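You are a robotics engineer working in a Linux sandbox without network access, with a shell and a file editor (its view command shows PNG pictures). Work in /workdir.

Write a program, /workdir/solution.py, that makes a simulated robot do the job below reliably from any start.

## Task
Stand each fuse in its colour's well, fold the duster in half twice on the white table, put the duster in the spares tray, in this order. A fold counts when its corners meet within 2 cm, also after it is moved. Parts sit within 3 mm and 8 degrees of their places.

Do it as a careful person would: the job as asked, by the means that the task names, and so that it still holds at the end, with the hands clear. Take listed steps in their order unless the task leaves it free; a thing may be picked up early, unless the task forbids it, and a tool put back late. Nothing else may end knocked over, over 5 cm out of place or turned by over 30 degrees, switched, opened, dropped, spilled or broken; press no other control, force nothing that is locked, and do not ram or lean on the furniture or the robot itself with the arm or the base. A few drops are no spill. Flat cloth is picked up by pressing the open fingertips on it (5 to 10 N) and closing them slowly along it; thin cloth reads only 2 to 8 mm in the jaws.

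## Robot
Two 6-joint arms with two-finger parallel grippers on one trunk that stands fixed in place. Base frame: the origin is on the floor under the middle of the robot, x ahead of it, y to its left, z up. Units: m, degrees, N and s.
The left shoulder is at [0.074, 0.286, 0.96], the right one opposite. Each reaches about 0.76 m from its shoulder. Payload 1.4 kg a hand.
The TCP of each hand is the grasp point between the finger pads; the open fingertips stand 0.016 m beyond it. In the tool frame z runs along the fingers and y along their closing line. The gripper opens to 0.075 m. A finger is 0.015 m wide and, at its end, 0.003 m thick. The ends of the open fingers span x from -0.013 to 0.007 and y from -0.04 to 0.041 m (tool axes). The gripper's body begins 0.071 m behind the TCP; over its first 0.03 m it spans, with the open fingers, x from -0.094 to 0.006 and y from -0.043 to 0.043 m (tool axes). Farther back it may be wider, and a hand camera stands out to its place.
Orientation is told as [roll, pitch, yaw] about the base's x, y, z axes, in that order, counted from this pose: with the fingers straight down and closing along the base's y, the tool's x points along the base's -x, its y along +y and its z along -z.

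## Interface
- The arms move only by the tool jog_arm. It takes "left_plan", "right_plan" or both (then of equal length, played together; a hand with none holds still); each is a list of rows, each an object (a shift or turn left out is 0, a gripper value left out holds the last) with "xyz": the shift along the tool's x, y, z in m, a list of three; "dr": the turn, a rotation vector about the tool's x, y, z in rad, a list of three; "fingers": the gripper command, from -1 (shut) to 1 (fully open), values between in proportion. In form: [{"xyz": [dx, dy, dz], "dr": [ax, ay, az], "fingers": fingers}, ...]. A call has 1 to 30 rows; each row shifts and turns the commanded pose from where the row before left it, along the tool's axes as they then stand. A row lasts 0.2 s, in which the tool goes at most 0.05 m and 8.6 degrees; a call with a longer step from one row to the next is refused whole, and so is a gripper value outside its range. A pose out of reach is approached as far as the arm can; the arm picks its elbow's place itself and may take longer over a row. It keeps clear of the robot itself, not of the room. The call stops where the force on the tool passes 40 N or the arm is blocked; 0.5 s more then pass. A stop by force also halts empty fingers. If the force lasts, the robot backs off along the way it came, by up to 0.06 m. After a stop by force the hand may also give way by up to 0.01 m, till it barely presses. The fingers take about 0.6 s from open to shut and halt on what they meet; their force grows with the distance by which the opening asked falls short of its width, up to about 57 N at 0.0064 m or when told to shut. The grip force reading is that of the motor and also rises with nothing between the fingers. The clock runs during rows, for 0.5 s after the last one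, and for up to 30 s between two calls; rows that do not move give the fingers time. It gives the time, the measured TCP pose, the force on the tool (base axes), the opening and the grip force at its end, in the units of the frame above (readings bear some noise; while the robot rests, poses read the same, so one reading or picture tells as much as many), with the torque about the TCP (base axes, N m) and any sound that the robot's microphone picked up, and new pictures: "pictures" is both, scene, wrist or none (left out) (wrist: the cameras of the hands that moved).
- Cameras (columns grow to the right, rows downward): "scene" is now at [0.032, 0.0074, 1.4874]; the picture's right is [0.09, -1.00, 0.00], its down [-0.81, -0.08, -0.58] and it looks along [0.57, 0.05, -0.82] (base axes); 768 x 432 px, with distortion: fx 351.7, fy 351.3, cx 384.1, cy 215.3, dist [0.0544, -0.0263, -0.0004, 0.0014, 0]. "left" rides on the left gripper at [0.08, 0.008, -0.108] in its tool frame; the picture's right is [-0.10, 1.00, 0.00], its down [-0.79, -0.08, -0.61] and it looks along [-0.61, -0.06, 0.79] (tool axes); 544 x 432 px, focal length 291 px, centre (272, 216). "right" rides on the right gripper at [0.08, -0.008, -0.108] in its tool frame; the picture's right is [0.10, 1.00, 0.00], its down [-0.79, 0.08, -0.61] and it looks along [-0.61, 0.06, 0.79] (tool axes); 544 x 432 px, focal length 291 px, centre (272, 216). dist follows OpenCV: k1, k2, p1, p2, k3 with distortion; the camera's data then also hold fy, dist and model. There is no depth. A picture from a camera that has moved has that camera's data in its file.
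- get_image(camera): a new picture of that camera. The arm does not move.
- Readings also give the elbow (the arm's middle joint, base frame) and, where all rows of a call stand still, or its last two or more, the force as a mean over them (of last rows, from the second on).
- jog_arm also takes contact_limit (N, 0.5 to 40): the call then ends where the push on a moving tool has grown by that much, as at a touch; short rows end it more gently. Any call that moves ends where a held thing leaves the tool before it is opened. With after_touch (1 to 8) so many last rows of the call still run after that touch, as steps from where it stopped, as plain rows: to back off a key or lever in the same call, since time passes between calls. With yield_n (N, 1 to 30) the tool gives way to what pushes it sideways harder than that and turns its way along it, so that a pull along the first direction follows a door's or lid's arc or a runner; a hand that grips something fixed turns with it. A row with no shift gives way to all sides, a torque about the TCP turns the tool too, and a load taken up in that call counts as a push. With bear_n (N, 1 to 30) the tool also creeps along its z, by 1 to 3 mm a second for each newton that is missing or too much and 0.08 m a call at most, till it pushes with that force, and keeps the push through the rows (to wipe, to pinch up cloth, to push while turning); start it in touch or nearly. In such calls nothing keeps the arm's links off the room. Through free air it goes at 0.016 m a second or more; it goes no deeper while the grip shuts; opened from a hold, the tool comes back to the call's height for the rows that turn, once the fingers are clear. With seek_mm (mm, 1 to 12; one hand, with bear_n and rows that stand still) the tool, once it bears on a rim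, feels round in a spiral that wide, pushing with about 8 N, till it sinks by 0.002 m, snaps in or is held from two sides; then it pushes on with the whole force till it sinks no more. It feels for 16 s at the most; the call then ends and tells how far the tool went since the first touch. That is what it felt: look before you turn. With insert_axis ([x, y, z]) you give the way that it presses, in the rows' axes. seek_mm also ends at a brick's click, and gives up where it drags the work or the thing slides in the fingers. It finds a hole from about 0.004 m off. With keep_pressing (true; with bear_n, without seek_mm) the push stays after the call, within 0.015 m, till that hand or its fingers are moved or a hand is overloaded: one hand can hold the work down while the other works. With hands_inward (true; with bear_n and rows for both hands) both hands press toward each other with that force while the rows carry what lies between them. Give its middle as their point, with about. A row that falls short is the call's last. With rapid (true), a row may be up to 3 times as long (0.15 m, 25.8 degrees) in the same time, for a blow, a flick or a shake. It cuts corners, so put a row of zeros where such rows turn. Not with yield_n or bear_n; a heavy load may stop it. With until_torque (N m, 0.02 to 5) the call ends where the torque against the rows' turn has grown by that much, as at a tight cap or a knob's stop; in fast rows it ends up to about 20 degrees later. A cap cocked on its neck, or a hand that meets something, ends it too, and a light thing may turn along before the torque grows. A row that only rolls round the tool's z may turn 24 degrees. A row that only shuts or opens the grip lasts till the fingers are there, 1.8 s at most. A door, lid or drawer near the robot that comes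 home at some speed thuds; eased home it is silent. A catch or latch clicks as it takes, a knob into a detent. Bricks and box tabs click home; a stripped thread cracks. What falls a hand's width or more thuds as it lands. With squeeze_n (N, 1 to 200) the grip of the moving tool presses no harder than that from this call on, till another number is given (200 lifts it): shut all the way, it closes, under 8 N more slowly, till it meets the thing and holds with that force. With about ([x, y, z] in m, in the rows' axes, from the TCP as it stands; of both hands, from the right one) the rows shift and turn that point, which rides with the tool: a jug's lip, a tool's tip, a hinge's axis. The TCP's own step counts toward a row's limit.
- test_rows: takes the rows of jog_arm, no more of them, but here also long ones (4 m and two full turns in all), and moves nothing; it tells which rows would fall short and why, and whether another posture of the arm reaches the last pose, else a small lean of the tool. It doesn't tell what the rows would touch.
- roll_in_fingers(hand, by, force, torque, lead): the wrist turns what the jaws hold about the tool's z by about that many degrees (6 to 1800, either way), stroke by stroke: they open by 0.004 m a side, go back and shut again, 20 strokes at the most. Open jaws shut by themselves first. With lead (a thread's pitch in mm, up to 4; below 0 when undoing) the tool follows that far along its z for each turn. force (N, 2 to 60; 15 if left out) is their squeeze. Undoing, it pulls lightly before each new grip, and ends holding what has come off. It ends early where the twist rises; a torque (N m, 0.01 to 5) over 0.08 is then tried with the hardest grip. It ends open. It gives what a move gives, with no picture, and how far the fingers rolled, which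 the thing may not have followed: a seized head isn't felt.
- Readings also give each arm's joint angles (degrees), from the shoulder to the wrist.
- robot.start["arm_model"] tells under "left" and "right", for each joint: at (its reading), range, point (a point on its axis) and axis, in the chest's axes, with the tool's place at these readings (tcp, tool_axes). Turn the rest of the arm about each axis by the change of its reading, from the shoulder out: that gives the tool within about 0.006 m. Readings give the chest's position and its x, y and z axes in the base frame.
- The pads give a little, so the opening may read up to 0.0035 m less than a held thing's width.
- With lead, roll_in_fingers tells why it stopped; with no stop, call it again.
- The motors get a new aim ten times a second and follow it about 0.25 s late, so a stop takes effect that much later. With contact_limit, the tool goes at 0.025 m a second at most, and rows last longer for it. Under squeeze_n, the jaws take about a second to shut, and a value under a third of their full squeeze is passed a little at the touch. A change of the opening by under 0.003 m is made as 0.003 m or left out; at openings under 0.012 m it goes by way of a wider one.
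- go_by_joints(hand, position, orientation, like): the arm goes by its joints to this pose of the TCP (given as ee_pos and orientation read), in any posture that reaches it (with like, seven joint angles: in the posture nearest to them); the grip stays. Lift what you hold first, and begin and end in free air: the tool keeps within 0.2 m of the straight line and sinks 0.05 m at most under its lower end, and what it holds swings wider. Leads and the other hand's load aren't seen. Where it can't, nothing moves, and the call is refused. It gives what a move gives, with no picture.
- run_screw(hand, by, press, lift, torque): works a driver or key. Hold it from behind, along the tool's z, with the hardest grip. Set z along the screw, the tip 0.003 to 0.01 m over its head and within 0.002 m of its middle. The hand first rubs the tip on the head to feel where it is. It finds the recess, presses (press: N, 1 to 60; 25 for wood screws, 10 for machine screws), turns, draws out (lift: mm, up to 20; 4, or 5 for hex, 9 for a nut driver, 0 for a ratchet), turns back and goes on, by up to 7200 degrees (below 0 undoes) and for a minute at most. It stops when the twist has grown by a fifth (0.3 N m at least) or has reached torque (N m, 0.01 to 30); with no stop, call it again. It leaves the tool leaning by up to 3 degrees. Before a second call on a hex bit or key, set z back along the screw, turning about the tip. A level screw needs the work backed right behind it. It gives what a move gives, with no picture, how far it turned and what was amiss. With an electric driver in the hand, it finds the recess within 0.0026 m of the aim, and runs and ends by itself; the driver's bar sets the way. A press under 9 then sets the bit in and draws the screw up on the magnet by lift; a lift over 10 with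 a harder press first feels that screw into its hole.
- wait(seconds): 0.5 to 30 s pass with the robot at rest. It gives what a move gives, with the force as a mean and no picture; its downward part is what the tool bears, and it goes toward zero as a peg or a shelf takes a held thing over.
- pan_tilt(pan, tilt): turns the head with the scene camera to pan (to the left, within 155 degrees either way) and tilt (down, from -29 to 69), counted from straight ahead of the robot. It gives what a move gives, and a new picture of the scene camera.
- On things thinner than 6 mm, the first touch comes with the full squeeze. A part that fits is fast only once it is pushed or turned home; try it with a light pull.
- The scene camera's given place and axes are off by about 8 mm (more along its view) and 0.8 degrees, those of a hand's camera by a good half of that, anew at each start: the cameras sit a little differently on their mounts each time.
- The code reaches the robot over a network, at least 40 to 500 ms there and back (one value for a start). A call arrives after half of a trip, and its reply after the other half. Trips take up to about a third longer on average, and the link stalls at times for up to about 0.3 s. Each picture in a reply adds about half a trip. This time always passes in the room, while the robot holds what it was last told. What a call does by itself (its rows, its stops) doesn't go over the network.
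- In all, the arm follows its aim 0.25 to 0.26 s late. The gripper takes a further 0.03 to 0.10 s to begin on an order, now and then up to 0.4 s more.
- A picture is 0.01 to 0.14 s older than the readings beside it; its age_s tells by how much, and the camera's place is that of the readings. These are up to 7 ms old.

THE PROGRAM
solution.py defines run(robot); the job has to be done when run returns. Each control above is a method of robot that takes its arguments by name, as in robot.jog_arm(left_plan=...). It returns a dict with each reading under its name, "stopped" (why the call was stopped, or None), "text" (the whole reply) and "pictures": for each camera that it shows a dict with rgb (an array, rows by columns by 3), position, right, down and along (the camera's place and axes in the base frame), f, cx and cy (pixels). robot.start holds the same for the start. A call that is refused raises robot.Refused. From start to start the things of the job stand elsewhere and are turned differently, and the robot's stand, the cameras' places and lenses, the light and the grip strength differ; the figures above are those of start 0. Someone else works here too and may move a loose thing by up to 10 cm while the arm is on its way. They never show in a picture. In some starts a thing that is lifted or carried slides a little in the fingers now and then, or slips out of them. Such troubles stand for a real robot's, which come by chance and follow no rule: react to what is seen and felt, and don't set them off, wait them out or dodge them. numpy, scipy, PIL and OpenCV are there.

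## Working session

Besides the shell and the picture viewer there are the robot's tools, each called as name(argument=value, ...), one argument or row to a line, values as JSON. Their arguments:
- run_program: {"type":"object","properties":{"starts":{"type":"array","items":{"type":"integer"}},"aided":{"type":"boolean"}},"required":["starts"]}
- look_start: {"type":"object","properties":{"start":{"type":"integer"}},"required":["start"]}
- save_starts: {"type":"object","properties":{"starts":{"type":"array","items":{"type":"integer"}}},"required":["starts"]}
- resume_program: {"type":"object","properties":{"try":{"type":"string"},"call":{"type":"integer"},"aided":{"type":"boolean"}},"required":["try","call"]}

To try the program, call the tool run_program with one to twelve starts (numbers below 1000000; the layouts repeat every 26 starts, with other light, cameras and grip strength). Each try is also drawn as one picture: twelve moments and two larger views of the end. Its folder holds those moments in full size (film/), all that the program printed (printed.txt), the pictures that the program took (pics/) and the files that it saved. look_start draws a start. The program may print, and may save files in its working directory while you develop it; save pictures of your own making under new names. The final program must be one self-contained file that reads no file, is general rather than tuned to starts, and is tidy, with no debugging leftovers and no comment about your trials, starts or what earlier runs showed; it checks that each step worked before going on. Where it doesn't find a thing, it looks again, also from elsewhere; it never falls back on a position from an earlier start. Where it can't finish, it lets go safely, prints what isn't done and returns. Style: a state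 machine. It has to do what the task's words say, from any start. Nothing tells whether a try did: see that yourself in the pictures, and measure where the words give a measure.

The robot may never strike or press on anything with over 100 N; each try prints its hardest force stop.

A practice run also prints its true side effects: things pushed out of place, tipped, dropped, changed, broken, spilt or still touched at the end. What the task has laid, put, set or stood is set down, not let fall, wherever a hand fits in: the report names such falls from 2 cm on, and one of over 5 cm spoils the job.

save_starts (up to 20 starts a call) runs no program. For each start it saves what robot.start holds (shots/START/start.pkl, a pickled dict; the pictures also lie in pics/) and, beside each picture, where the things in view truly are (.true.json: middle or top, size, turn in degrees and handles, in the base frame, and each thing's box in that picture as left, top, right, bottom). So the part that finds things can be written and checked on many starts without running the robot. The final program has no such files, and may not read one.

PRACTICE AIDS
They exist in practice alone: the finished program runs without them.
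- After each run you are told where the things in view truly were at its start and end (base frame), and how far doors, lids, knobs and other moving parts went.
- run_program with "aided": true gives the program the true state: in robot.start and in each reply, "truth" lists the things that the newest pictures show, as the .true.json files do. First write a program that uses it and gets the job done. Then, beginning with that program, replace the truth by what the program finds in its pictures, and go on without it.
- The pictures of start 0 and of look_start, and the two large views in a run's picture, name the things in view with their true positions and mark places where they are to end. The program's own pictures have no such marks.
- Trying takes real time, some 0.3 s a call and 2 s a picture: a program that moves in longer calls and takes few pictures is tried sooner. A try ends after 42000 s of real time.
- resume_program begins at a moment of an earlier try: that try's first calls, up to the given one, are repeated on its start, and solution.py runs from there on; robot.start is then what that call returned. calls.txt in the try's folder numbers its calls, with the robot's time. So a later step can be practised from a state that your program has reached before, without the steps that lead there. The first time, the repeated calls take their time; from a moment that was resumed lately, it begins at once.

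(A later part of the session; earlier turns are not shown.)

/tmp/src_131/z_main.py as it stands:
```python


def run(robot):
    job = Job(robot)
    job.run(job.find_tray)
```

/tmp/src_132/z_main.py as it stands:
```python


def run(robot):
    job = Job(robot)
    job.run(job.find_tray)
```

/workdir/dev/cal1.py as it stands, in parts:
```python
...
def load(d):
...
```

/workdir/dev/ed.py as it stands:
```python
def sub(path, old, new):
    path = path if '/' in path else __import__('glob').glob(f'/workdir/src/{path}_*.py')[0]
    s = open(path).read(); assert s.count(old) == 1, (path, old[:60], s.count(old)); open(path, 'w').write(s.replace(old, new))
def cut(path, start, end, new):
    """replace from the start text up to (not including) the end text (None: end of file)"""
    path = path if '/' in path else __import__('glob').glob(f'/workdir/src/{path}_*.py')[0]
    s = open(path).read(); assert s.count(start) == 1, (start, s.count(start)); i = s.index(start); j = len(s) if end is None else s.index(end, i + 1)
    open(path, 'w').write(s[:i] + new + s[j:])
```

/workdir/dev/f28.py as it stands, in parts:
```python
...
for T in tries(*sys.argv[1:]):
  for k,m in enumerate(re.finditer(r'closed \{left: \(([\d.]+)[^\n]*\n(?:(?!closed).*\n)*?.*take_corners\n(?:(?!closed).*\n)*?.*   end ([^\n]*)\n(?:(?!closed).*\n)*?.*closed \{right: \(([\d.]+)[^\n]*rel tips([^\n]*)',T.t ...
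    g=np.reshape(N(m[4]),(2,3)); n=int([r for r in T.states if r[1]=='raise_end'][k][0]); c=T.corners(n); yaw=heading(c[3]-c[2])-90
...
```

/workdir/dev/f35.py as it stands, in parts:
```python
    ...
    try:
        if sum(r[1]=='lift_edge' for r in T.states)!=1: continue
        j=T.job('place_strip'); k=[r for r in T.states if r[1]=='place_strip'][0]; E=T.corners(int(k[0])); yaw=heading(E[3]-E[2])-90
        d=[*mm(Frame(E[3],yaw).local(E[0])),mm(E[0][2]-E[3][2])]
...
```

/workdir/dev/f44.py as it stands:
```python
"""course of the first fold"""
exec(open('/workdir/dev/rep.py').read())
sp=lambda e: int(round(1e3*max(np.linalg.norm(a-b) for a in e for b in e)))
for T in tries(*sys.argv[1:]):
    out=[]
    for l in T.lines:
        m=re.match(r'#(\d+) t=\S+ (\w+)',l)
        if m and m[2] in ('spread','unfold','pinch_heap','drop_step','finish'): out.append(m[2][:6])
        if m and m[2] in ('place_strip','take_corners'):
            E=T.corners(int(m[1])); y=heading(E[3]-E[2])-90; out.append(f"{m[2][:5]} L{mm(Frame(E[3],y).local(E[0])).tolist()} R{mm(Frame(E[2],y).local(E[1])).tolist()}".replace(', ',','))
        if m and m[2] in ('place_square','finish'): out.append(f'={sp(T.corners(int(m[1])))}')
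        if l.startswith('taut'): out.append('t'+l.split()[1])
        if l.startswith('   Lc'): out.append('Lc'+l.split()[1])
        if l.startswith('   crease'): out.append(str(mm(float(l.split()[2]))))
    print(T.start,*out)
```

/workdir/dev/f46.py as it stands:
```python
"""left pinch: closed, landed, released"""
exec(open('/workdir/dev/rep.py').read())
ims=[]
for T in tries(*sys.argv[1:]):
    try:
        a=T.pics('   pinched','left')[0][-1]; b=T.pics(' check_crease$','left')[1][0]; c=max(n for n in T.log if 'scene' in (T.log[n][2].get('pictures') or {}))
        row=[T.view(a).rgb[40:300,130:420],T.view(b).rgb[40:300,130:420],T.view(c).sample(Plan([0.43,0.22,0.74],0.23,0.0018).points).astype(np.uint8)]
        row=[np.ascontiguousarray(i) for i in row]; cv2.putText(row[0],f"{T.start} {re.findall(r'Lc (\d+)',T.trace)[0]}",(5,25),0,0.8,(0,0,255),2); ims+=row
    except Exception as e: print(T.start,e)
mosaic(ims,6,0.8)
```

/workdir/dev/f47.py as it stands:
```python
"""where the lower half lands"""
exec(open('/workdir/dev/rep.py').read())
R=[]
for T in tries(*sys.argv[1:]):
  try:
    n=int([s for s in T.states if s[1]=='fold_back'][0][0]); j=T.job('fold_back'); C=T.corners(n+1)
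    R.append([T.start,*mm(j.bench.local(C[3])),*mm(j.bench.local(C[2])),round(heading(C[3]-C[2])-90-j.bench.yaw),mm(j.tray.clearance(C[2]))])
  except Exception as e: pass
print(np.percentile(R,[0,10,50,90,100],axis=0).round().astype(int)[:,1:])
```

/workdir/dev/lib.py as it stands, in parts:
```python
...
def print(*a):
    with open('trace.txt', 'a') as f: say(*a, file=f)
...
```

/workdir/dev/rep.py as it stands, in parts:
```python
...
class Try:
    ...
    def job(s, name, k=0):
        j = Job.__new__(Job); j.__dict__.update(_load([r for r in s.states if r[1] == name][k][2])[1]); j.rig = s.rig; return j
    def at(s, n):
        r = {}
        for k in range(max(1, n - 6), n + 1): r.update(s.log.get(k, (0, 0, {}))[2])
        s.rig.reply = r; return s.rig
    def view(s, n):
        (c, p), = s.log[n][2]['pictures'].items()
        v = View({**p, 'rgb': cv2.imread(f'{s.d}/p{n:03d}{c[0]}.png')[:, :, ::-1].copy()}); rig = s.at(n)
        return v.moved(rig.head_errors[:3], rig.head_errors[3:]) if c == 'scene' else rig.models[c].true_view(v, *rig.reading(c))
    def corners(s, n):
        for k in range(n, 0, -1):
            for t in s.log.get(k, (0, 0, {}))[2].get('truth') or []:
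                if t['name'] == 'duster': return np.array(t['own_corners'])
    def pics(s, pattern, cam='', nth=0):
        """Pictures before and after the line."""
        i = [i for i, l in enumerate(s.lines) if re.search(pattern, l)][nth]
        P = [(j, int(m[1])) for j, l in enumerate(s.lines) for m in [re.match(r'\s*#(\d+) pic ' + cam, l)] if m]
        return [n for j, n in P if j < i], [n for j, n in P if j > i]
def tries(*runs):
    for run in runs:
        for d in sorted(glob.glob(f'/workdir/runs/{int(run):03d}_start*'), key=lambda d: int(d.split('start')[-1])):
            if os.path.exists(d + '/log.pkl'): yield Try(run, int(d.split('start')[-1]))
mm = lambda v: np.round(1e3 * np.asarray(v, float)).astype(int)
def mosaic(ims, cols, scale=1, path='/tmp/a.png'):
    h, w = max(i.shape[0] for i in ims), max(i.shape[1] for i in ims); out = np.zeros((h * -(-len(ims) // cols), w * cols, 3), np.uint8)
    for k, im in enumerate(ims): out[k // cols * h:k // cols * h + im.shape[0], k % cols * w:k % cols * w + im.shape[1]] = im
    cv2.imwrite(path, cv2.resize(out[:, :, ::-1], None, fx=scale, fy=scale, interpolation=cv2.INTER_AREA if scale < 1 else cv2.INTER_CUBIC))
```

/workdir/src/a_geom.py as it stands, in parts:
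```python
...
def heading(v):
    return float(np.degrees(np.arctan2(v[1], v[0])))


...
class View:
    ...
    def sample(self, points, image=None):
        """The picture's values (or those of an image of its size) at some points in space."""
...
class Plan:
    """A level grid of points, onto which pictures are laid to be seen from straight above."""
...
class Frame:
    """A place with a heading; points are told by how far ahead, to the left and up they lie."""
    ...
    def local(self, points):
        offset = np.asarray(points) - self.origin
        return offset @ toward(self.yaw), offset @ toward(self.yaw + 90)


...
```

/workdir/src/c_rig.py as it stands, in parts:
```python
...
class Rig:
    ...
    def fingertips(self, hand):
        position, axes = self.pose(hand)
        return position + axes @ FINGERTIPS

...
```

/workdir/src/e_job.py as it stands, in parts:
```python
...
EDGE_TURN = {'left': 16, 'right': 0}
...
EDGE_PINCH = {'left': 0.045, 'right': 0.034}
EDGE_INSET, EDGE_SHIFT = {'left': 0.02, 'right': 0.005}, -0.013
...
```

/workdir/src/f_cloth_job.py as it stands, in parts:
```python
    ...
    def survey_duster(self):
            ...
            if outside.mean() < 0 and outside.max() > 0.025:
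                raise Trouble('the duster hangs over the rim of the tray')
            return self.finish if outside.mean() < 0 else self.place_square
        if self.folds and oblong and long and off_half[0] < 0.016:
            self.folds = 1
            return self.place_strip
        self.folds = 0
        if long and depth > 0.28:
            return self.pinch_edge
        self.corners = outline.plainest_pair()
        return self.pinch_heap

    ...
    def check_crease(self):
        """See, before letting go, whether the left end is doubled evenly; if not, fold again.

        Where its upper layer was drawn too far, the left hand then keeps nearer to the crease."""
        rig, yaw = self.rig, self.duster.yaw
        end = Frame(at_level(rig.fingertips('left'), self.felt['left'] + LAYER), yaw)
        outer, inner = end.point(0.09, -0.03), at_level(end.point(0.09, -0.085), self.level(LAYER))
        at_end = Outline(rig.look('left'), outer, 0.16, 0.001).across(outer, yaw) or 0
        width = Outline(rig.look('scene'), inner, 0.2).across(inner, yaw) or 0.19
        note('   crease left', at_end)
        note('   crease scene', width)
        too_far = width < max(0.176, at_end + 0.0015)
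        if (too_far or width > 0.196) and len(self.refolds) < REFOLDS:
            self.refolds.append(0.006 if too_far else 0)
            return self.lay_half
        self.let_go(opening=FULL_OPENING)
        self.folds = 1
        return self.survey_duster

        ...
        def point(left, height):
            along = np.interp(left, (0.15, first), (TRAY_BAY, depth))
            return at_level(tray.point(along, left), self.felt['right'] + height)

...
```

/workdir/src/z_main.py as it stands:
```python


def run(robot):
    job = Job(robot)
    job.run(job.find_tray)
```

run_program(
  starts=[1586,1587,1588,1589,1590,1591,1592,1593,1594,1595,1458,1383],
  aided=true,
)

```text
start 1586: the program ran to its end; ended at 300 s after 145 calls; force stops 0; side effects: kit cloth is still touched; picture: runs/135_start1586/film.png
truly, at the start (base frame, m): green spare fuse middle [0.397, -0.263, 0.769], turned -96.0 degrees; red spare fuse middle [0.496, -0.064, 0.769], turned -45.0 degrees; blue spare fuse middle [0.402, -0.377, 0.769], turned -85.0 degrees; yellow spare fuse middle [0.382, -0.162, 0.769], turned -106.0 degrees; white spare fuse middle [0.405, -0.336, 0.769], turned -78.0 degrees; duster middle [0.502, 0.25, 0.762], its own corners [[0.434, 0.33, 0.741], [0.428, 0.2, 0.768], [0.493, 0.147, 0.741], [0.597, 0.379, 0.741]], 29% lying open; white table top [0.581, 0.05, 0.74], turned -77.0 degrees; spares tray top [0.642, -0.243, 0.744], turned -77.0 degrees
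truly, at the end (base frame, m): green spare fuse middle [0.397, -0.263, 0.769], turned -96.0 degrees; red spare fuse middle [0.496, -0.064, 0.769], turned -45.0 degrees; blue spare fuse middle [0.402, -0.377, 0.769], turned -85.0 degrees; yellow spare fuse middle [0.382, -0.162, 0.769], turned -106.0 degrees; white spare fuse middle [0.405, -0.336, 0.769], turned -78.0 degrees; duster middle [0.427, 0.286, 0.745], its own corners [[0.294, 0.441, 0.746], [0.406, 0.092, 0.758], [0.412, 0.081, 0.752], [0.291, 0.435, 0.741]], 47% lying open; white table top [0.581, 0.05, 0.74], turned -77.0 degrees; spares tray top [0.642, -0.243, 0.744], turned -77.0 degrees; spares tray middle [0.612, -0.25, 0.755], turned -77.0 degrees
Not done: stand the fuses in their wells; fold the duster twice; put the duster in the tray

start 1587: the program ran to its end; ended at 208 s after 110 calls; force stops 0; side effects: kit cloth is still touched; picture: runs/135_start1587/film.png
truly, at the start (base frame, m): green spare fuse middle [0.307, -0.33, 0.769], turned -76.0 degrees; red spare fuse middle [0.301, -0.127, 0.769], turned -52.0 degrees; blue spare fuse middle [0.342, -0.467, 0.769], turned -68.0 degrees; yellow spare fuse middle [0.305, -0.232, 0.769], turned -93.0 degrees; white spare fuse middle [0.323, -0.42, 0.769], turned -92.0 degrees; duster middle [0.469, 0.184, 0.762], its own corners [[0.407, 0.269, 0.741], [0.392, 0.14, 0.768], [0.453, 0.082, 0.741], [0.573, 0.306, 0.741]], 29% lying open; white table top [0.533, -0.02, 0.74], turned -81.0 degrees; spares tray top [0.574, -0.318, 0.744], turned -81.0 degrees; spares tray middle [0.544, -0.322, 0.755], turned -81.0 degrees
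truly, at the end (base frame, m): green spare fuse middle [0.307, -0.33, 0.769], turned -76.0 degrees; red spare fuse middle [0.301, -0.127, 0.769], turned -52.0 degrees; yellow spare fuse middle [0.305, -0.232, 0.769], turned -93.0 degrees; duster middle [0.423, 0.287, 0.745], its own corners [[0.29, 0.438, 0.751], [0.407, 0.091, 0.761], [0.402, 0.081, 0.752], [0.292, 0.436, 0.741]], 47% lying open; white table top [0.533, -0.02, 0.74], turned -81.0 degrees; spares tray middle [0.544, -0.322, 0.755], turned -81.0 degrees
Not done: stand the fuses in their wells; fold the duster twice; put the duster in the tray

start 1588: the program ran to its end; ended at 232 s after 115 calls; force stops 0; side effects: kit cloth is still touched; picture: runs/135_start1588/film.png
truly, at the start (base frame, m): green spare fuse middle [0.388, -0.235, 0.769], turned -63.0 degrees; red spare fuse middle [0.471, -0.045, 0.769], turned -35.0 degrees; blue spare fuse middle [0.535, -0.426, 0.769], turned -95.0 degrees; yellow spare fuse middle [0.379, -0.176, 0.769], turned -88.0 degrees; white spare fuse middle [0.423, -0.347, 0.769], turned -59.0 degrees; duster middle [0.492, 0.272, 0.762], its own corners [[0.421, 0.349, 0.741], [0.42, 0.219, 0.768], [0.487, 0.169, 0.741], [0.581, 0.404, 0.741]], 29% lying open; white table top [0.579, 0.076, 0.74], turned -75.0 degrees; spares tray top [0.653, -0.215, 0.744], turned -75.0 degrees
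truly, at the end (base frame, m): green spare fuse middle [0.388, -0.235, 0.769], turned -63.0 degrees; red spare fuse middle [0.471, -0.045, 0.769], turned -35.0 degrees; yellow spare fuse middle [0.379, -0.176, 0.769], turned -88.0 degrees; white spare fuse middle [0.423, -0.347, 0.769], turned -59.0 degrees; duster middle [0.45, 0.282, 0.744], its own corners [[0.316, 0.431, 0.748], [0.438, 0.083, 0.751], [0.431, 0.076, 0.741], [0.318, 0.431, 0.741]], 47% lying open; white table top [0.579, 0.076, 0.74], turned -75.0 degrees; spares tray top [0.653, -0.215, 0.744], turned -75.0 degrees; spares tray middle [0.623, -0.223, 0.755], turned -75.0 degrees
Not done: stand the fuses in their wells; fold the duster twice; put the duster in the tray

start 1589: the program ran to its end; ended at 215 s after 113 calls; force stops 0; side effects: kit cloth is still touched; picture: runs/135_start1589/film.png
truly, at the start (base frame, m): green spare fuse middle [0.298, -0.284, 0.769], turned -94.0 degrees; red spare fuse middle [0.269, -0.168, 0.769], turned -86.0 degrees; blue spare fuse middle [0.311, -0.423, 0.769], turned -100.0 degrees; yellow spare fuse middle [0.285, -0.218, 0.769], turned -92.0 degrees; white spare fuse middle [0.3, -0.333, 0.769], turned -75.0 degrees; duster middle [0.479, 0.199, 0.762], its own corners [[0.423, 0.288, 0.741], [0.398, 0.16, 0.768], [0.455, 0.098, 0.741], [0.592, 0.312, 0.741]], 29% lying open; white table top [0.527, -0.01, 0.74], turned -86.0 degrees; spares tray top [0.545, -0.31, 0.744], turned -86.0 degrees; spares tray middle [0.514, -0.312, 0.755], turned -86.0 degrees
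truly, at the end (base frame, m): green spare fuse middle [0.298, -0.284, 0.769], turned -94.0 degrees; red spare fuse middle [0.269, -0.168, 0.769], turned -86.0 degrees; yellow spare fuse middle [0.285, -0.218, 0.769], turned -92.0 degrees; white spare fuse middle [0.3, -0.333, 0.769], turned -75.0 degrees; duster middle [0.418, 0.283, 0.745], its own corners [[0.28, 0.431, 0.746], [0.409, 0.087, 0.761], [0.406, 0.076, 0.749], [0.282, 0.428, 0.741]], 47% lying open; white table top [0.527, -0.01, 0.74], turned -86.0 degrees; spares tray middle [0.514, -0.312, 0.755], turned -86.0 degrees
Not done: stand the fuses in their wells; fold the duster twice; put the duster in the tray

start 1590: the program ran to its end; ended at 211 s after 110 calls; force stops 0; side effects: kit cloth is still touched; picture: runs/135_start1590/film.png
truly, at the start (base frame, m): green spare fuse middle [0.323, -0.283, 0.769], turned -110.0 degrees; red spare fuse middle [0.284, -0.19, 0.769], turned -66.0 degrees; blue spare fuse middle [0.373, -0.461, 0.769], turned -56.0 degrees; yellow spare fuse middle [0.292, -0.111, 0.769], turned -104.0 degrees; white spare fuse middle [0.33, -0.337, 0.769], turned -80.0 degrees; duster middle [0.428, 0.215, 0.762], its own corners [[0.36, 0.296, 0.741], [0.353, 0.166, 0.768], [0.418, 0.112, 0.741], [0.524, 0.343, 0.741]], 29% lying open; white table top [0.504, 0.014, 0.74], turned -78.0 degrees; spares tray top [0.563, -0.28, 0.744], turned -78.0 degrees; spares tray middle [0.532, -0.286, 0.755], turned -78.0 degrees
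truly, at the end (base frame, m): green spare fuse middle [0.323, -0.283, 0.769], turned -110.0 degrees; red spare fuse middle [0.284, -0.19, 0.769], turned -66.0 degrees; yellow spare fuse middle [0.292, -0.111, 0.769], turned -104.0 degrees; white spare fuse middle [0.33, -0.337, 0.769], turned -80.0 degrees; duster middle [0.421, 0.289, 0.744], its own corners [[0.283, 0.438, 0.747], [0.407, 0.089, 0.752], [0.398, 0.083, 0.741], [0.286, 0.438, 0.741]], 48% lying open; white table top [0.504, 0.014, 0.74], turned -78.0 degrees; spares tray middle [0.532, -0.286, 0.755], turned -78.0 degrees
Not done: stand the fuses in their wells; fold the duster twice; put the duster in the tray

start 1591: the program ran to its end; ended at 221 s after 111 calls; force stops 0; side effects: kit cloth is still touched; picture: runs/135_start1591/film.png
truly, at the start (base frame, m): green spare fuse middle [0.278, -0.343, 0.769], turned -86.0 degrees; red spare fuse middle [0.401, -0.155, 0.769], turned -119.0 degrees; blue spare fuse middle [0.302, -0.462, 0.769], turned -82.0 degrees; yellow spare fuse middle [0.286, -0.249, 0.769], turned -69.0 degrees; white spare fuse middle [0.277, -0.414, 0.769], turned -82.0 degrees; duster middle [0.454, 0.16, 0.762], its own corners [[0.396, 0.248, 0.741], [0.374, 0.119, 0.768], [0.433, 0.059, 0.741], [0.563, 0.277, 0.741]], 29% lying open; white table top [0.508, -0.048, 0.74], turned -84.0 degrees; spares tray top [0.534, -0.346, 0.744], turned -84.0 degrees; spares tray middle [0.503, -0.35, 0.755], turned -84.0 degrees
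truly, at the end (base frame, m): green spare fuse middle [0.278, -0.343, 0.769], turned -86.0 degrees; red spare fuse middle [0.401, -0.155, 0.769], turned -119.0 degrees; yellow spare fuse middle [0.286, -0.249, 0.769], turned -69.0 degrees; duster middle [0.435, 0.285, 0.744], its own corners [[0.304, 0.438, 0.749], [0.416, 0.085, 0.751], [0.409, 0.079, 0.741], [0.304, 0.434, 0.741]], 48% lying open; white table top [0.508, -0.048, 0.74], turned -84.0 degrees; spares tray middle [0.503, -0.35, 0.755], turned -84.0 degrees
Not done: stand the fuses in their wells; fold the duster twice; put the duster in the tray

start 1592: the program ran to its end; ended at 232 s after 117 calls; force stops 0; side effects: kit cloth is still touched; picture: runs/135_start1592/film.png
truly, at the start (base frame, m): green spare fuse middle [0.244, -0.33, 0.769], turned -75.0 degrees; red spare fuse middle [0.279, -0.18, 0.769], turned -113.0 degrees; blue spare fuse middle [0.249, -0.452, 0.769], turned -67.0 degrees; yellow spare fuse middle [0.251, -0.22, 0.769], turned -80.0 degrees; white spare fuse middle [0.25, -0.405, 0.769], turned -85.0 degrees; duster middle [0.451, 0.155, 0.762], its own corners [[0.396, 0.244, 0.741], [0.37, 0.117, 0.768], [0.426, 0.054, 0.741], [0.565, 0.267, 0.741]], 29% lying open; white table top [0.497, -0.055, 0.74], turned -86.0 degrees; spares tray top [0.511, -0.355, 0.744], turned -86.0 degrees; spares tray middle [0.48, -0.357, 0.755], turned -86.0 degrees
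truly, at the end (base frame, m): green spare fuse middle [0.244, -0.33, 0.769], turned -75.0 degrees; red spare fuse middle [0.279, -0.18, 0.769], turned -113.0 degrees; yellow spare fuse middle [0.251, -0.22, 0.769], turned -80.0 degrees; duster middle [0.445, 0.267, 0.747], its own corners [[0.313, 0.411, 0.744], [0.439, 0.077, 0.767], [0.418, 0.072, 0.756], [0.33, 0.432, 0.741]], 46% lying open; white table top [0.497, -0.055, 0.74], turned -86.0 degrees; spares tray middle [0.48, -0.357, 0.755], turned -86.0 degrees
Not done: stand the fuses in their wells; fold the duster twice; put the duster in the tray

start 1593: the program ran to its end; ended at 210 s after 112 calls; force stops 0; side effects: kit cloth is still touched; picture: runs/135_start1593/film.png
truly, at the start (base frame, m): green spare fuse middle [0.346, -0.268, 0.769], turned -77.0 degrees; red spare fuse middle [0.345, -0.072, 0.769], turned -89.0 degrees; blue spare fuse middle [0.474, -0.442, 0.769], turned -98.0 degrees; yellow spare fuse middle [0.299, -0.18, 0.769], turned -73.0 degrees; white spare fuse middle [0.337, -0.315, 0.769], turned -67.0 degrees; duster middle [0.425, 0.256, 0.762], its own corners [[0.354, 0.333, 0.741], [0.354, 0.203, 0.768], [0.421, 0.153, 0.741], [0.514, 0.389, 0.741]], 29% lying open; white table top [0.513, 0.06, 0.74], turned -75.0 degrees; spares tray top [0.589, -0.23, 0.744], turned -75.0 degrees; spares tray middle [0.559, -0.238, 0.755], turned -75.0 degrees
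truly, at the end (base frame, m): green spare fuse middle [0.346, -0.268, 0.769], turned -77.0 degrees; red spare fuse middle [0.327, -0.105, 0.751], turned -30.0 degrees; yellow spare fuse middle [0.299, -0.18, 0.769], turned -73.0 degrees; white spare fuse middle [0.337, -0.315, 0.769], turned -67.0 degrees; duster middle [0.444, 0.276, 0.745], its own corners [[0.313, 0.429, 0.743], [0.427, 0.084, 0.764], [0.423, 0.072, 0.755], [0.315, 0.428, 0.741]], 47% lying open; white table top [0.513, 0.06, 0.74], turned -75.0 degrees; spares tray middle [0.559, -0.238, 0.755], turned -75.0 degrees
Not done: stand the fuses in their wells; fold the duster twice; put the duster in the tray

start 1594: the program ran to its end; ended at 223 s after 118 calls; force stops 0; side effects: kit cloth is still touched; picture: runs/135_start1594/film.png
truly, at the start (base frame, m): green spare fuse middle [0.317, -0.218, 0.769], turned -60.0 degrees; red spare fuse middle [0.285, -0.092, 0.769], turned -85.0 degrees; blue spare fuse middle [0.364, -0.336, 0.769], turned -61.0 degrees; yellow spare fuse middle [0.292, -0.139, 0.769], turned -83.0 degrees; white spare fuse middle [0.337, -0.283, 0.769], turned -91.0 degrees; duster middle [0.402, 0.316, 0.762], its own corners [[0.329, 0.391, 0.741], [0.331, 0.261, 0.768], [0.4, 0.212, 0.741], [0.488, 0.45, 0.741]], 29% lying open; white table top [0.493, 0.121, 0.74], turned -74.0 degrees; spares tray top [0.575, -0.167, 0.744], turned -74.0 degrees; spares tray middle [0.545, -0.176, 0.755], turned -74.0 degrees
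truly, at the end (base frame, m): green spare fuse middle [0.317, -0.218, 0.769], turned -60.0 degrees; red spare fuse middle [0.285, -0.092, 0.769], turned -85.0 degrees; blue spare fuse middle [0.364, -0.336, 0.769], turned -61.0 degrees; yellow spare fuse middle [0.292, -0.139, 0.769], turned -83.0 degrees; white spare fuse middle [0.337, -0.283, 0.769], turned -91.0 degrees; duster middle [0.439, 0.316, 0.745], its own corners [[0.306, 0.465, 0.745], [0.443, 0.13, 0.754], [0.434, 0.116, 0.741], [0.308, 0.466, 0.741]], 45% lying open; white table top [0.493, 0.121, 0.74], turned -74.0 degrees; spares tray top [0.575, -0.167, 0.744], turned -74.0 degrees; spares tray middle [0.545, -0.176, 0.755], turned -74.0 degrees
Not done: stand the fuses in their wells; fold the duster twice; put the duster in the tray

start 1595: the program ran to its end; ended at 201 s after 111 calls; force stops 0; side effects: kit cloth is still touched; picture: runs/135_start1595/film.png
truly, at the start (base frame, m): green spare fuse middle [0.271, -0.331, 0.769], turned -81.0 degrees; red spare fuse middle [0.283, -0.128, 0.769], turned -116.0 degrees; blue spare fuse middle [0.303, -0.453, 0.769], turned -103.0 degrees; yellow spare fuse middle [0.26, -0.198, 0.769], turned -113.0 degrees; white spare fuse middle [0.3, -0.408, 0.769], turned -74.0 degrees; duster middle [0.437, 0.182, 0.762], its own corners [[0.376, 0.267, 0.741], [0.359, 0.138, 0.768], [0.42, 0.08, 0.741], [0.542, 0.303, 0.741]], 29% lying open; white table top [0.5, -0.024, 0.74], turned -82.0 degrees; spares tray top [0.538, -0.321, 0.744], turned -82.0 degrees; spares tray middle [0.507, -0.326, 0.755], turned -82.0 degrees
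truly, at the end (base frame, m): green spare fuse middle [0.271, -0.331, 0.769], turned -81.0 degrees; red spare fuse middle [0.283, -0.128, 0.769], turned -116.0 degrees; yellow spare fuse middle [0.26, -0.198, 0.769], turned -113.0 degrees; duster middle [0.419, 0.295, 0.744], its own corners [[0.277, 0.439, 0.746], [0.413, 0.096, 0.753], [0.407, 0.087, 0.744], [0.279, 0.439, 0.741]], 48% lying open; white table top [0.5, -0.024, 0.74], turned -82.0 degrees; spares tray middle [0.507, -0.326, 0.755], turned -82.0 degrees
Not done: stand the fuses in their wells; fold the duster twice; put the duster in the tray

start 1458: the program ran to its end; ended at 212 s after 116 calls; force stops 0; side effects: kit cloth is still touched; picture: runs/135_start1458/film.png
truly, at the start (base frame, m): green spare fuse middle [0.388, -0.235, 0.769], turned -63.0 degrees; red spare fuse middle [0.471, -0.045, 0.769], turned -35.0 degrees; blue spare fuse middle [0.535, -0.426, 0.769], turned -95.0 degrees; yellow spare fuse middle [0.379, -0.176, 0.769], turned -88.0 degrees; white spare fuse middle [0.423, -0.347, 0.769], turned -59.0 degrees; duster middle [0.492, 0.272, 0.762], its own corners [[0.421, 0.349, 0.741], [0.42, 0.219, 0.768], [0.487, 0.169, 0.741], [0.581, 0.404, 0.741]], 29% lying open; white table top [0.579, 0.076, 0.74], turned -75.0 degrees; spares tray top [0.653, -0.215, 0.744], turned -75.0 degrees; spares tray middle [0.623, -0.223, 0.755], turned -75.0 degrees
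truly, at the end (base frame, m): green spare fuse middle [0.388, -0.235, 0.769], turned -63.0 degrees; red spare fuse middle [0.471, -0.045, 0.769], turned -35.0 degrees; yellow spare fuse middle [0.379, -0.176, 0.769], turned -88.0 degrees; white spare fuse middle [0.423, -0.347, 0.769], turned -59.0 degrees; duster middle [0.458, 0.281, 0.746], its own corners [[0.315, 0.423, 0.741], [0.438, 0.08, 0.755], [0.445, 0.085, 0.748], [0.347, 0.443, 0.748]], 48% lying open; white table top [0.579, 0.076, 0.74], turned -75.0 degrees; spares tray top [0.653, -0.215, 0.744], turned -75.0 degrees; spares tray middle [0.623, -0.223, 0.755], turned -75.0 degrees
Not done: stand the fuses in their wells; fold the duster twice; put the duster in the tray

start 1383: the program ran to its end; ended at 212 s after 111 calls; force stops 0; side effects: kit cloth is still touched; picture: runs/135_start1383/film.png
truly, at the start (base frame, m): green spare fuse middle [0.278, -0.343, 0.769], turned -86.0 degrees; red spare fuse middle [0.401, -0.155, 0.769], turned -119.0 degrees; blue spare fuse middle [0.302, -0.462, 0.769], turned -82.0 degrees; yellow spare fuse middle [0.286, -0.249, 0.769], turned -69.0 degrees; white spare fuse middle [0.277, -0.414, 0.769], turned -82.0 degrees; duster middle [0.454, 0.16, 0.762], its own corners [[0.396, 0.248, 0.741], [0.374, 0.119, 0.768], [0.433, 0.059, 0.741], [0.563, 0.277, 0.741]], 29% lying open; white table top [0.508, -0.048, 0.74], turned -84.0 degrees; spares tray top [0.534, -0.346, 0.744], turned -84.0 degrees; spares tray middle [0.503, -0.35, 0.755], turned -84.0 degrees
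truly, at the end (base frame, m): green spare fuse middle [0.278, -0.343, 0.769], turned -86.0 degrees; red spare fuse middle [0.401, -0.155, 0.769], turned -119.0 degrees; yellow spare fuse middle [0.286, -0.249, 0.769], turned -69.0 degrees; duster middle [0.433, 0.288, 0.744], its own corners [[0.297, 0.437, 0.746], [0.417, 0.088, 0.751], [0.412, 0.081, 0.741], [0.299, 0.436, 0.741]], 48% lying open; white table top [0.508, -0.048, 0.74], turned -84.0 degrees; spares tray middle [0.503, -0.35, 0.755], turned -84.0 degrees
Not done: stand the fuses in their wells; fold the duster twice; put the duster in the tray
```

```bash
cd /workdir; R=$(ls runs | tail -1 | cut -c1-3); python dev/f44.py $R; python dev/f47.py $R
```

```text
1383 pinch_ spread t351 Lc211 177 187 place L[-2,3] R[7,2] take_ L[-2,2] R[7,5]
1458 pinch_ spread t351 Lc243 168 177 place L[-34,-12] R[-5,-3] take_ L[-36,-11] R[-8,-3]
1586 pinch_ spread t349 t348 t349 t349 Lc195 143 159 t354 Lc233 180 192 place L[6,6] R[-2,12] take_ L[5,5] R[-2,12]
1587 pinch_ spread t355 Lc235 179 186 place L[-3,4] R[9,0] take_ L[-1,3] R[9,8]
1588 pinch_ spread t351 Lc258 175 187 place L[-3,0] R[11,1] take_ L[-2,1] R[9,5]
1589 pinch_ spread t351 Lc219 180 187 place L[-1,5] R[6,1] take_ L[-1,3] R[6,9]
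1590 pinch_ spread t358 Lc229 178 186 place L[-3,2] R[11,-1] take_ L[-3,1] R[9,3]
1591 pinch_ spread t357 Lc229 178 190 place L[0,6] R[10,-1] take_ L[1,4] R[8,4]
1592 pinch_ spread t356 Lc211 162 183 place L[-21,-16] R[9,-7] take_ L[-22,-16] R[22,0]
1593 pinch_ spread t344 Lc218 178 188 place L[-3,2] R[10,4] take_ L[-2,2] R[7,10]
1594 pinch_ spread t348 t347 Lc215 184 190 place L[-4,2] R[12,3] take_ L[-2,0] R[13,10]
1595 pinch_ spread t352 Lc223 179 186 place L[-2,2] R[7,2] take_ L[-2,1] R[9,6]
[[  22  143    2 -224  -10   58]
 [  24  149   14 -217   -5  111]
 [  38  176   27 -184   -2  194]
 [  56  189   63 -178    3  229]
 [ 100  192   85 -177    7  230]]
```

```bash
cd /workdir && python dev/f46.py 135; cat > dev/f48.py <<'E'
"""left pinch: true corner from fingertips after the pinch, at taut, landed; hands from free corners"""
exec(open('/workdir/dev/rep.py').read())
for T in tries(*sys.argv[1:]):
  try:
    call=lambda name,k=0: int([s for s in T.states if s[1]==name][k][0])
    p=T.job('lift_edge').pinches['left']; C=T.corners(call('pinch_edge')); y=heading(C[0]-C[1])-90; out=['pin',mm(Frame(C[0],y).local(p.pin)).tolist(),re.findall(r'closed \{left: \(([\d.]+)',T.trace.split(' lift_edge')[0])[-1]]
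    n=T.pics(' check_crease$','left',-1)[1][0]; C=T.corners(n); y=heading(C[3]-C[2])-90; rig=T.at(n)
    for h,a,b in (('left',0,3),('right',1,2)):
        t=rig.fingertips(h); out+=[h,'tips',[*mm(Frame(C[b],y).local(t)).tolist(),int(mm(t[2]-.74))],'held',[*mm(Frame(C[b],y).local(C[a])).tolist(),int(mm(C[a][2]-.74))]]
        E=T.corners(call('place_strip')); out+=['->',mm(Frame(E[b],y).local(E[a])).tolist()]
    print(T.start,*[str(o).replace(', ',',') for o in out])
  except Exception as e: pass
E
python dev/f48.py 135; python dev/f35.py 120 121 122 128 | head -6
```

```text
1383 pin [25,-25] 1.8 left tips [17,-6,28] held [31,0,39] -> [-2,3] right tips [9,11,33] held [19,6,37] -> [7,2]
1458 pin [21,-26] 1.6 left tips [2,-17,21] held [21,-15,40] -> [-34,-12] right tips [-1,3,19] held [13,9,47] -> [-5,-3]
1586 pin [29,-21] 1.8 left tips [24,-13,24] held [35,-15,44] -> [6,6] right tips [13,7,28] held [23,10,37] -> [-2,12]
1587 pin [40,-30] 1.6 left tips [28,-10,20] held [29,0,39] -> [-3,4] right tips [20,10,27] held [21,7,35] -> [9,0]
1588 pin [23,-25] 1.6 left tips [10,-12,25] held [30,-4,41] -> [-3,0] right tips [2,7,21] held [22,9,34] -> [11,1]
1589 pin [46,-32] 1.6 left tips [39,-14,25] held [33,-3,38] -> [-1,5] right tips [18,7,31] held [17,7,35] -> [6,1]
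1590 pin [39,-32] 1.7 left tips [30,-10,25] held [30,1,39] -> [-3,2] right tips [22,4,32] held [23,5,36] -> [11,-1]
1591 pin [27,-22] 1.7 left tips [20,-4,25] held [34,3,39] -> [0,6] right tips [14,8,24] held [22,4,32] -> [10,-1]
1592 pin [29,-16] 1.5 left tips [12,-4,26] held [24,-11,40] -> [-21,-16] right tips [20,14,26] held [23,9,41] -> [9,-7]
1593 pin [24,-32] 1.8 left tips [19,-13,21] held [30,-10,27] -> [-3,2] right tips [10,19,20] held [25,18,37] -> [10,4]
1594 pin [33,-29] 1.6 left tips [25,-6,24] held [32,0,44] -> [-4,2] right tips [23,18,23] held [27,15,38] -> [12,3]
1595 pin [45,-33] 1.9 left tips [36,-15,30] held [31,-4,41] -> [-2,2] right tips [15,4,32] held [20,6,34] -> [7,2]
run start span n add cl0 cs0 cl cs yaw g23 | d03 xyz | after slide xy | d12 39
[[ 120 1287  331    0    0  124  171   99  181  -12  363   -3  -11   -4   -3   -7   -2    1]
 [ 120 1358  333    0    0  174  182  165  183  -11  365   -2   -6    2   -1   -4    1    3]
 [ 122 1460  339    0    0  178  185  177  186   -8  369    6    0    5    2    0    3    6]
 [ 128 2045  345    2   13  190  188  181  188   -6  372   22    4   20   99   99    6   10]
 [ 128 2077  355    3   18  194  191  194  192   -4  374   47    7   26   99   99    8   13]]
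```

View /tmp/a.png

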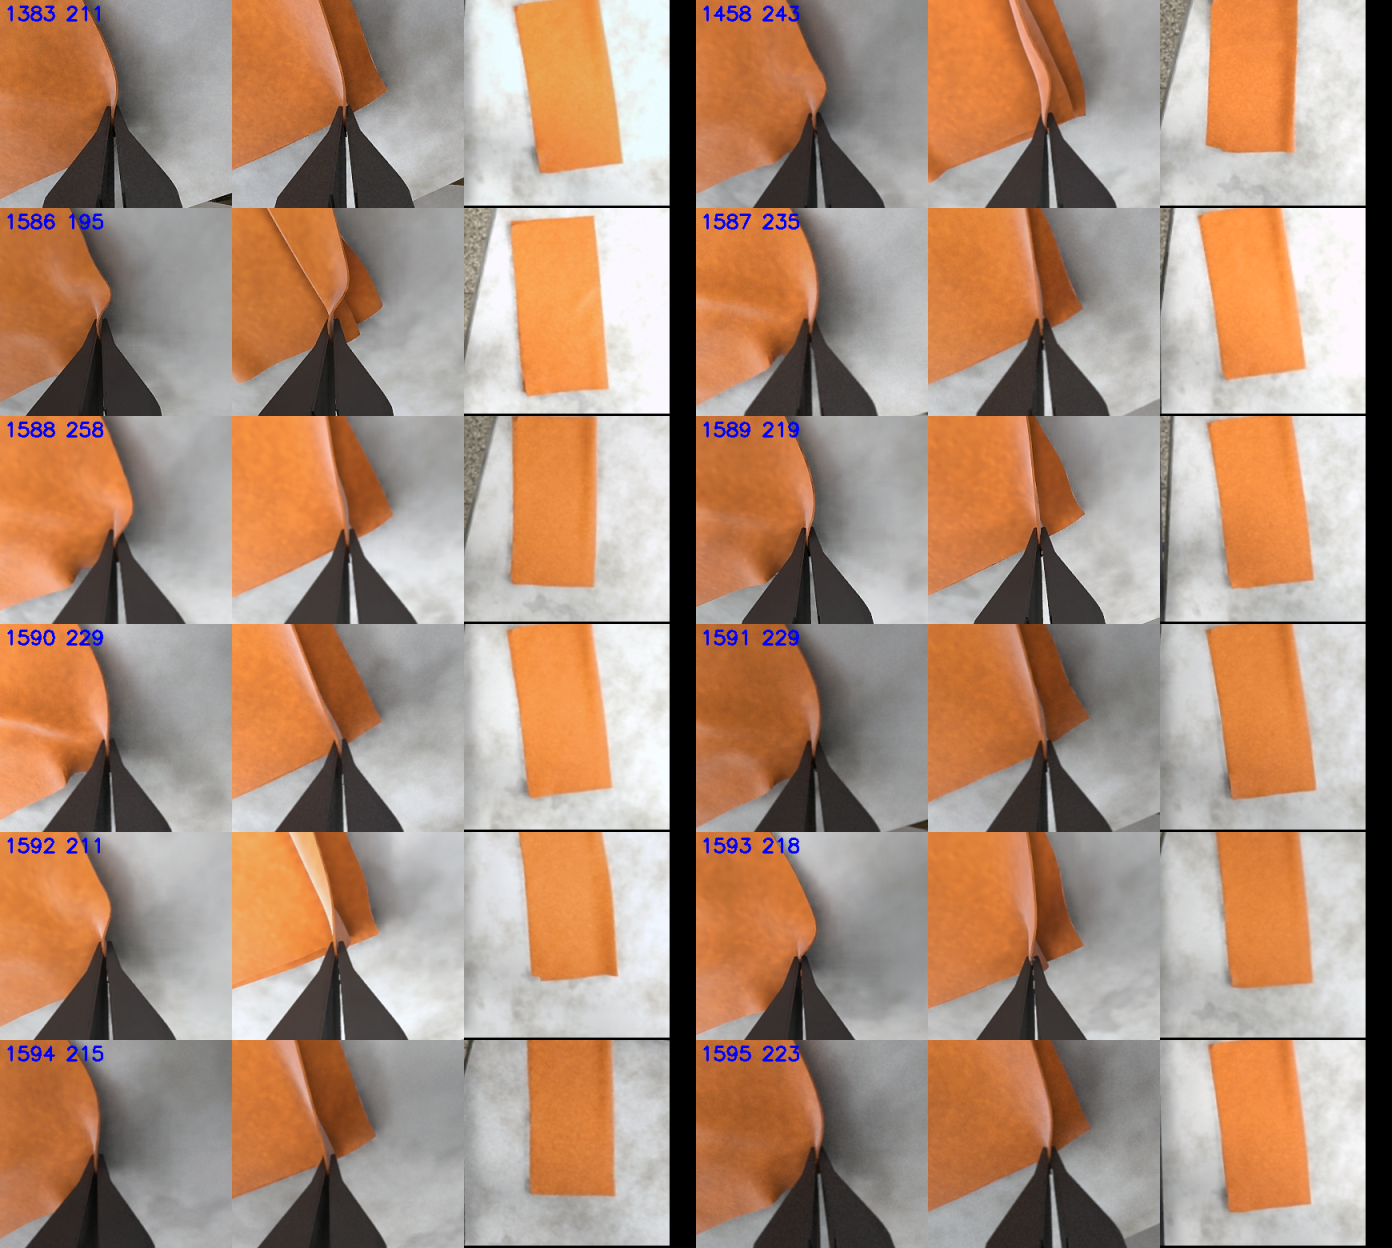

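```bash
cd /workdir && cp /tmp/f41.npy /tmp/f41_base.npy; python dev/f41.py 134 135 >/dev/null; python - <<'E'
import numpy as np
np.set_printoptions(linewidth=200)
F=np.load('/tmp/f41.npy').astype(int); print('run start k span add | tips near far scene | held xyz | released slid'); print(F[np.argsort(F[:,12])])
E
cat > /tmp/v.py <<'E'
exec(open('/workdir/dev/rep.py').read())
ims=[]
for r,s in ((134,1287),(134,1372),(134,1551),(135,1592),(135,1458),(135,1588)):
    T=Try(r,s); n=T.pics(' check_crease$','left')[1][0]
    for im in (T.view(n).rgb,T.view(n+1).sample(Plan([0.43,0.2,0.74],0.27,0.00125).points).astype(np.uint8)):
        im=np.ascontiguousarray(im); cv2.putText(im,f'{r} {s}',(5,25),0,0.9,(0,0,255),2); ims.append(im)
mosaic(ims,4,0.62)
E
python /tmp/v.py
```

```text
run start k span add | tips near far scene | held xyz | released slid
[[ 134 1458    0  344    0   29   -7  159  175   24  -27   49  -35   99]
 [ 135 1458    0  351    0   26   -7  162  177   19  -18   40  -34  -36]
 [ 135 1592    0  356    0   25   18  180  183   21  -16   40  -21  -22]
 [ 134 1372    0  354    0   28   -5  188  193   23  -14   44   -9   99]
 [ 134 1551    0  348    0   28   15  186  193   29   -8   41   -9   99]
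 [ 134 1367    0  352    0   25   -9  169  190   27   -4   40   -4   99]
 [ 135 1594    0  347    0   27   -8  177  190   32   -5   44   -4   -2]
 [ 134 1287    0  352    0   27   24  171  194   29   -7   41   -4   99]
 [ 135 1590    0  358    0   26   -5  174  186   30   -2   39   -3   -3]
 [ 135 1588    0  351    0   26   -3  173  187   29   -7   41   -3   -2]
 [ 135 1587    0  355    0   25   -5  173  186   29   -4   39   -3   -1]
 [ 135 1593    0  344    0   29  -10  168  188   28  -15   27   -3   -2]
 [ 134 1359    0  350    0   26   -9  166  189   36   -3   43   -3   99]
 [ 135 1383    0  351    0   26   -6  171  187   31   -3   39   -2   -2]
 [ 135 1595    0  352    0   26   -4  175  186   30   -7   41   -2   -2]
 [ 134 2036    0  345    0   28   -7  171  190   35   -9   42   -2   99]
 [ 135 1589    0  351    0   27   -4  175  187   32   -6   38   -1   -1]
 [ 134 1356    0  347    0   27   -5  173  189   25    7   40   -1   99]
 [ 135 1591    0  357    0   27   -4  174  190   34   -1   39    0    1]
 [ 134 1352    0  344    0   29  -11  164  185   30  -23   49    3   99]
 [ 134 1362    0  351    0   27   -9  172  188   30   -1   39    5   99]
 [ 135 1586    1  354    6   31   -7  173  192   34  -18   44    6    5]
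 [ 135 1586    0  349    0   27   -3  140  159   -6   -5   46   99   99]
 [ 134 1383    0  351    0   26  -37  160  203   63    2   40   99   99]]
```

View /tmp/a.png

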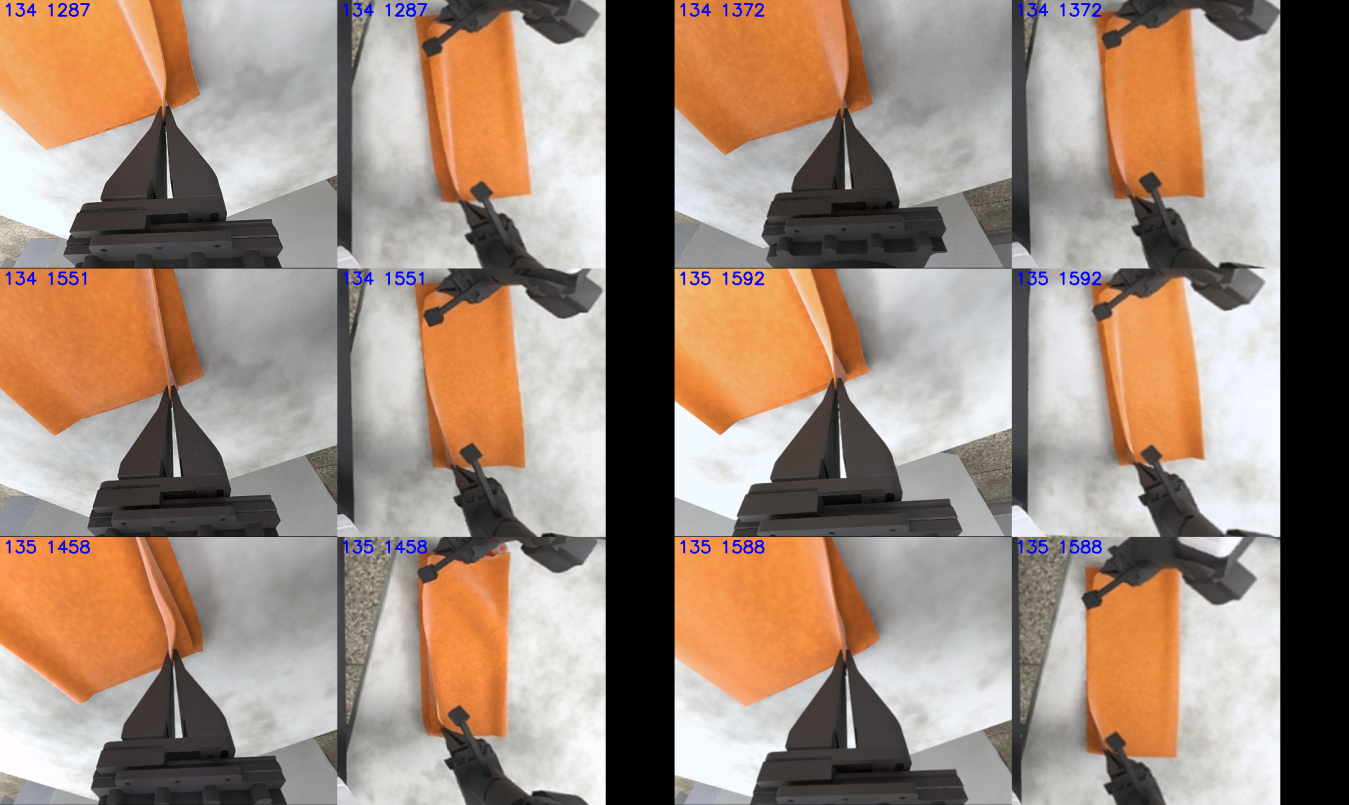

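```bash
cd /workdir && PYTHONPATH=dev python - <<'E'
from ed import *
sub('f',"outer, inner = end.point(0.09, -0.03)","outer, inner = end.point(0.09, -0.04)")
sub('f',"max(0.176, at_end + 0.0015)","max(0.18, at_end + 0.0015)")
E
cat > dev/w3.py <<'E'
TABLE = [dict(EDGE_INSET={'left': 0.026, 'right': 0.008}), dict(EDGE_TURN=dict(left=16,right=-16), EDGE_PINCH=dict(left=0.045,right=0.04), EDGE_INSET={'left': 0.026, 'right': 0.018})]
E
python dev/build.py extra=w1,w3 stop=raise_end
```

```text
2144 lines
```

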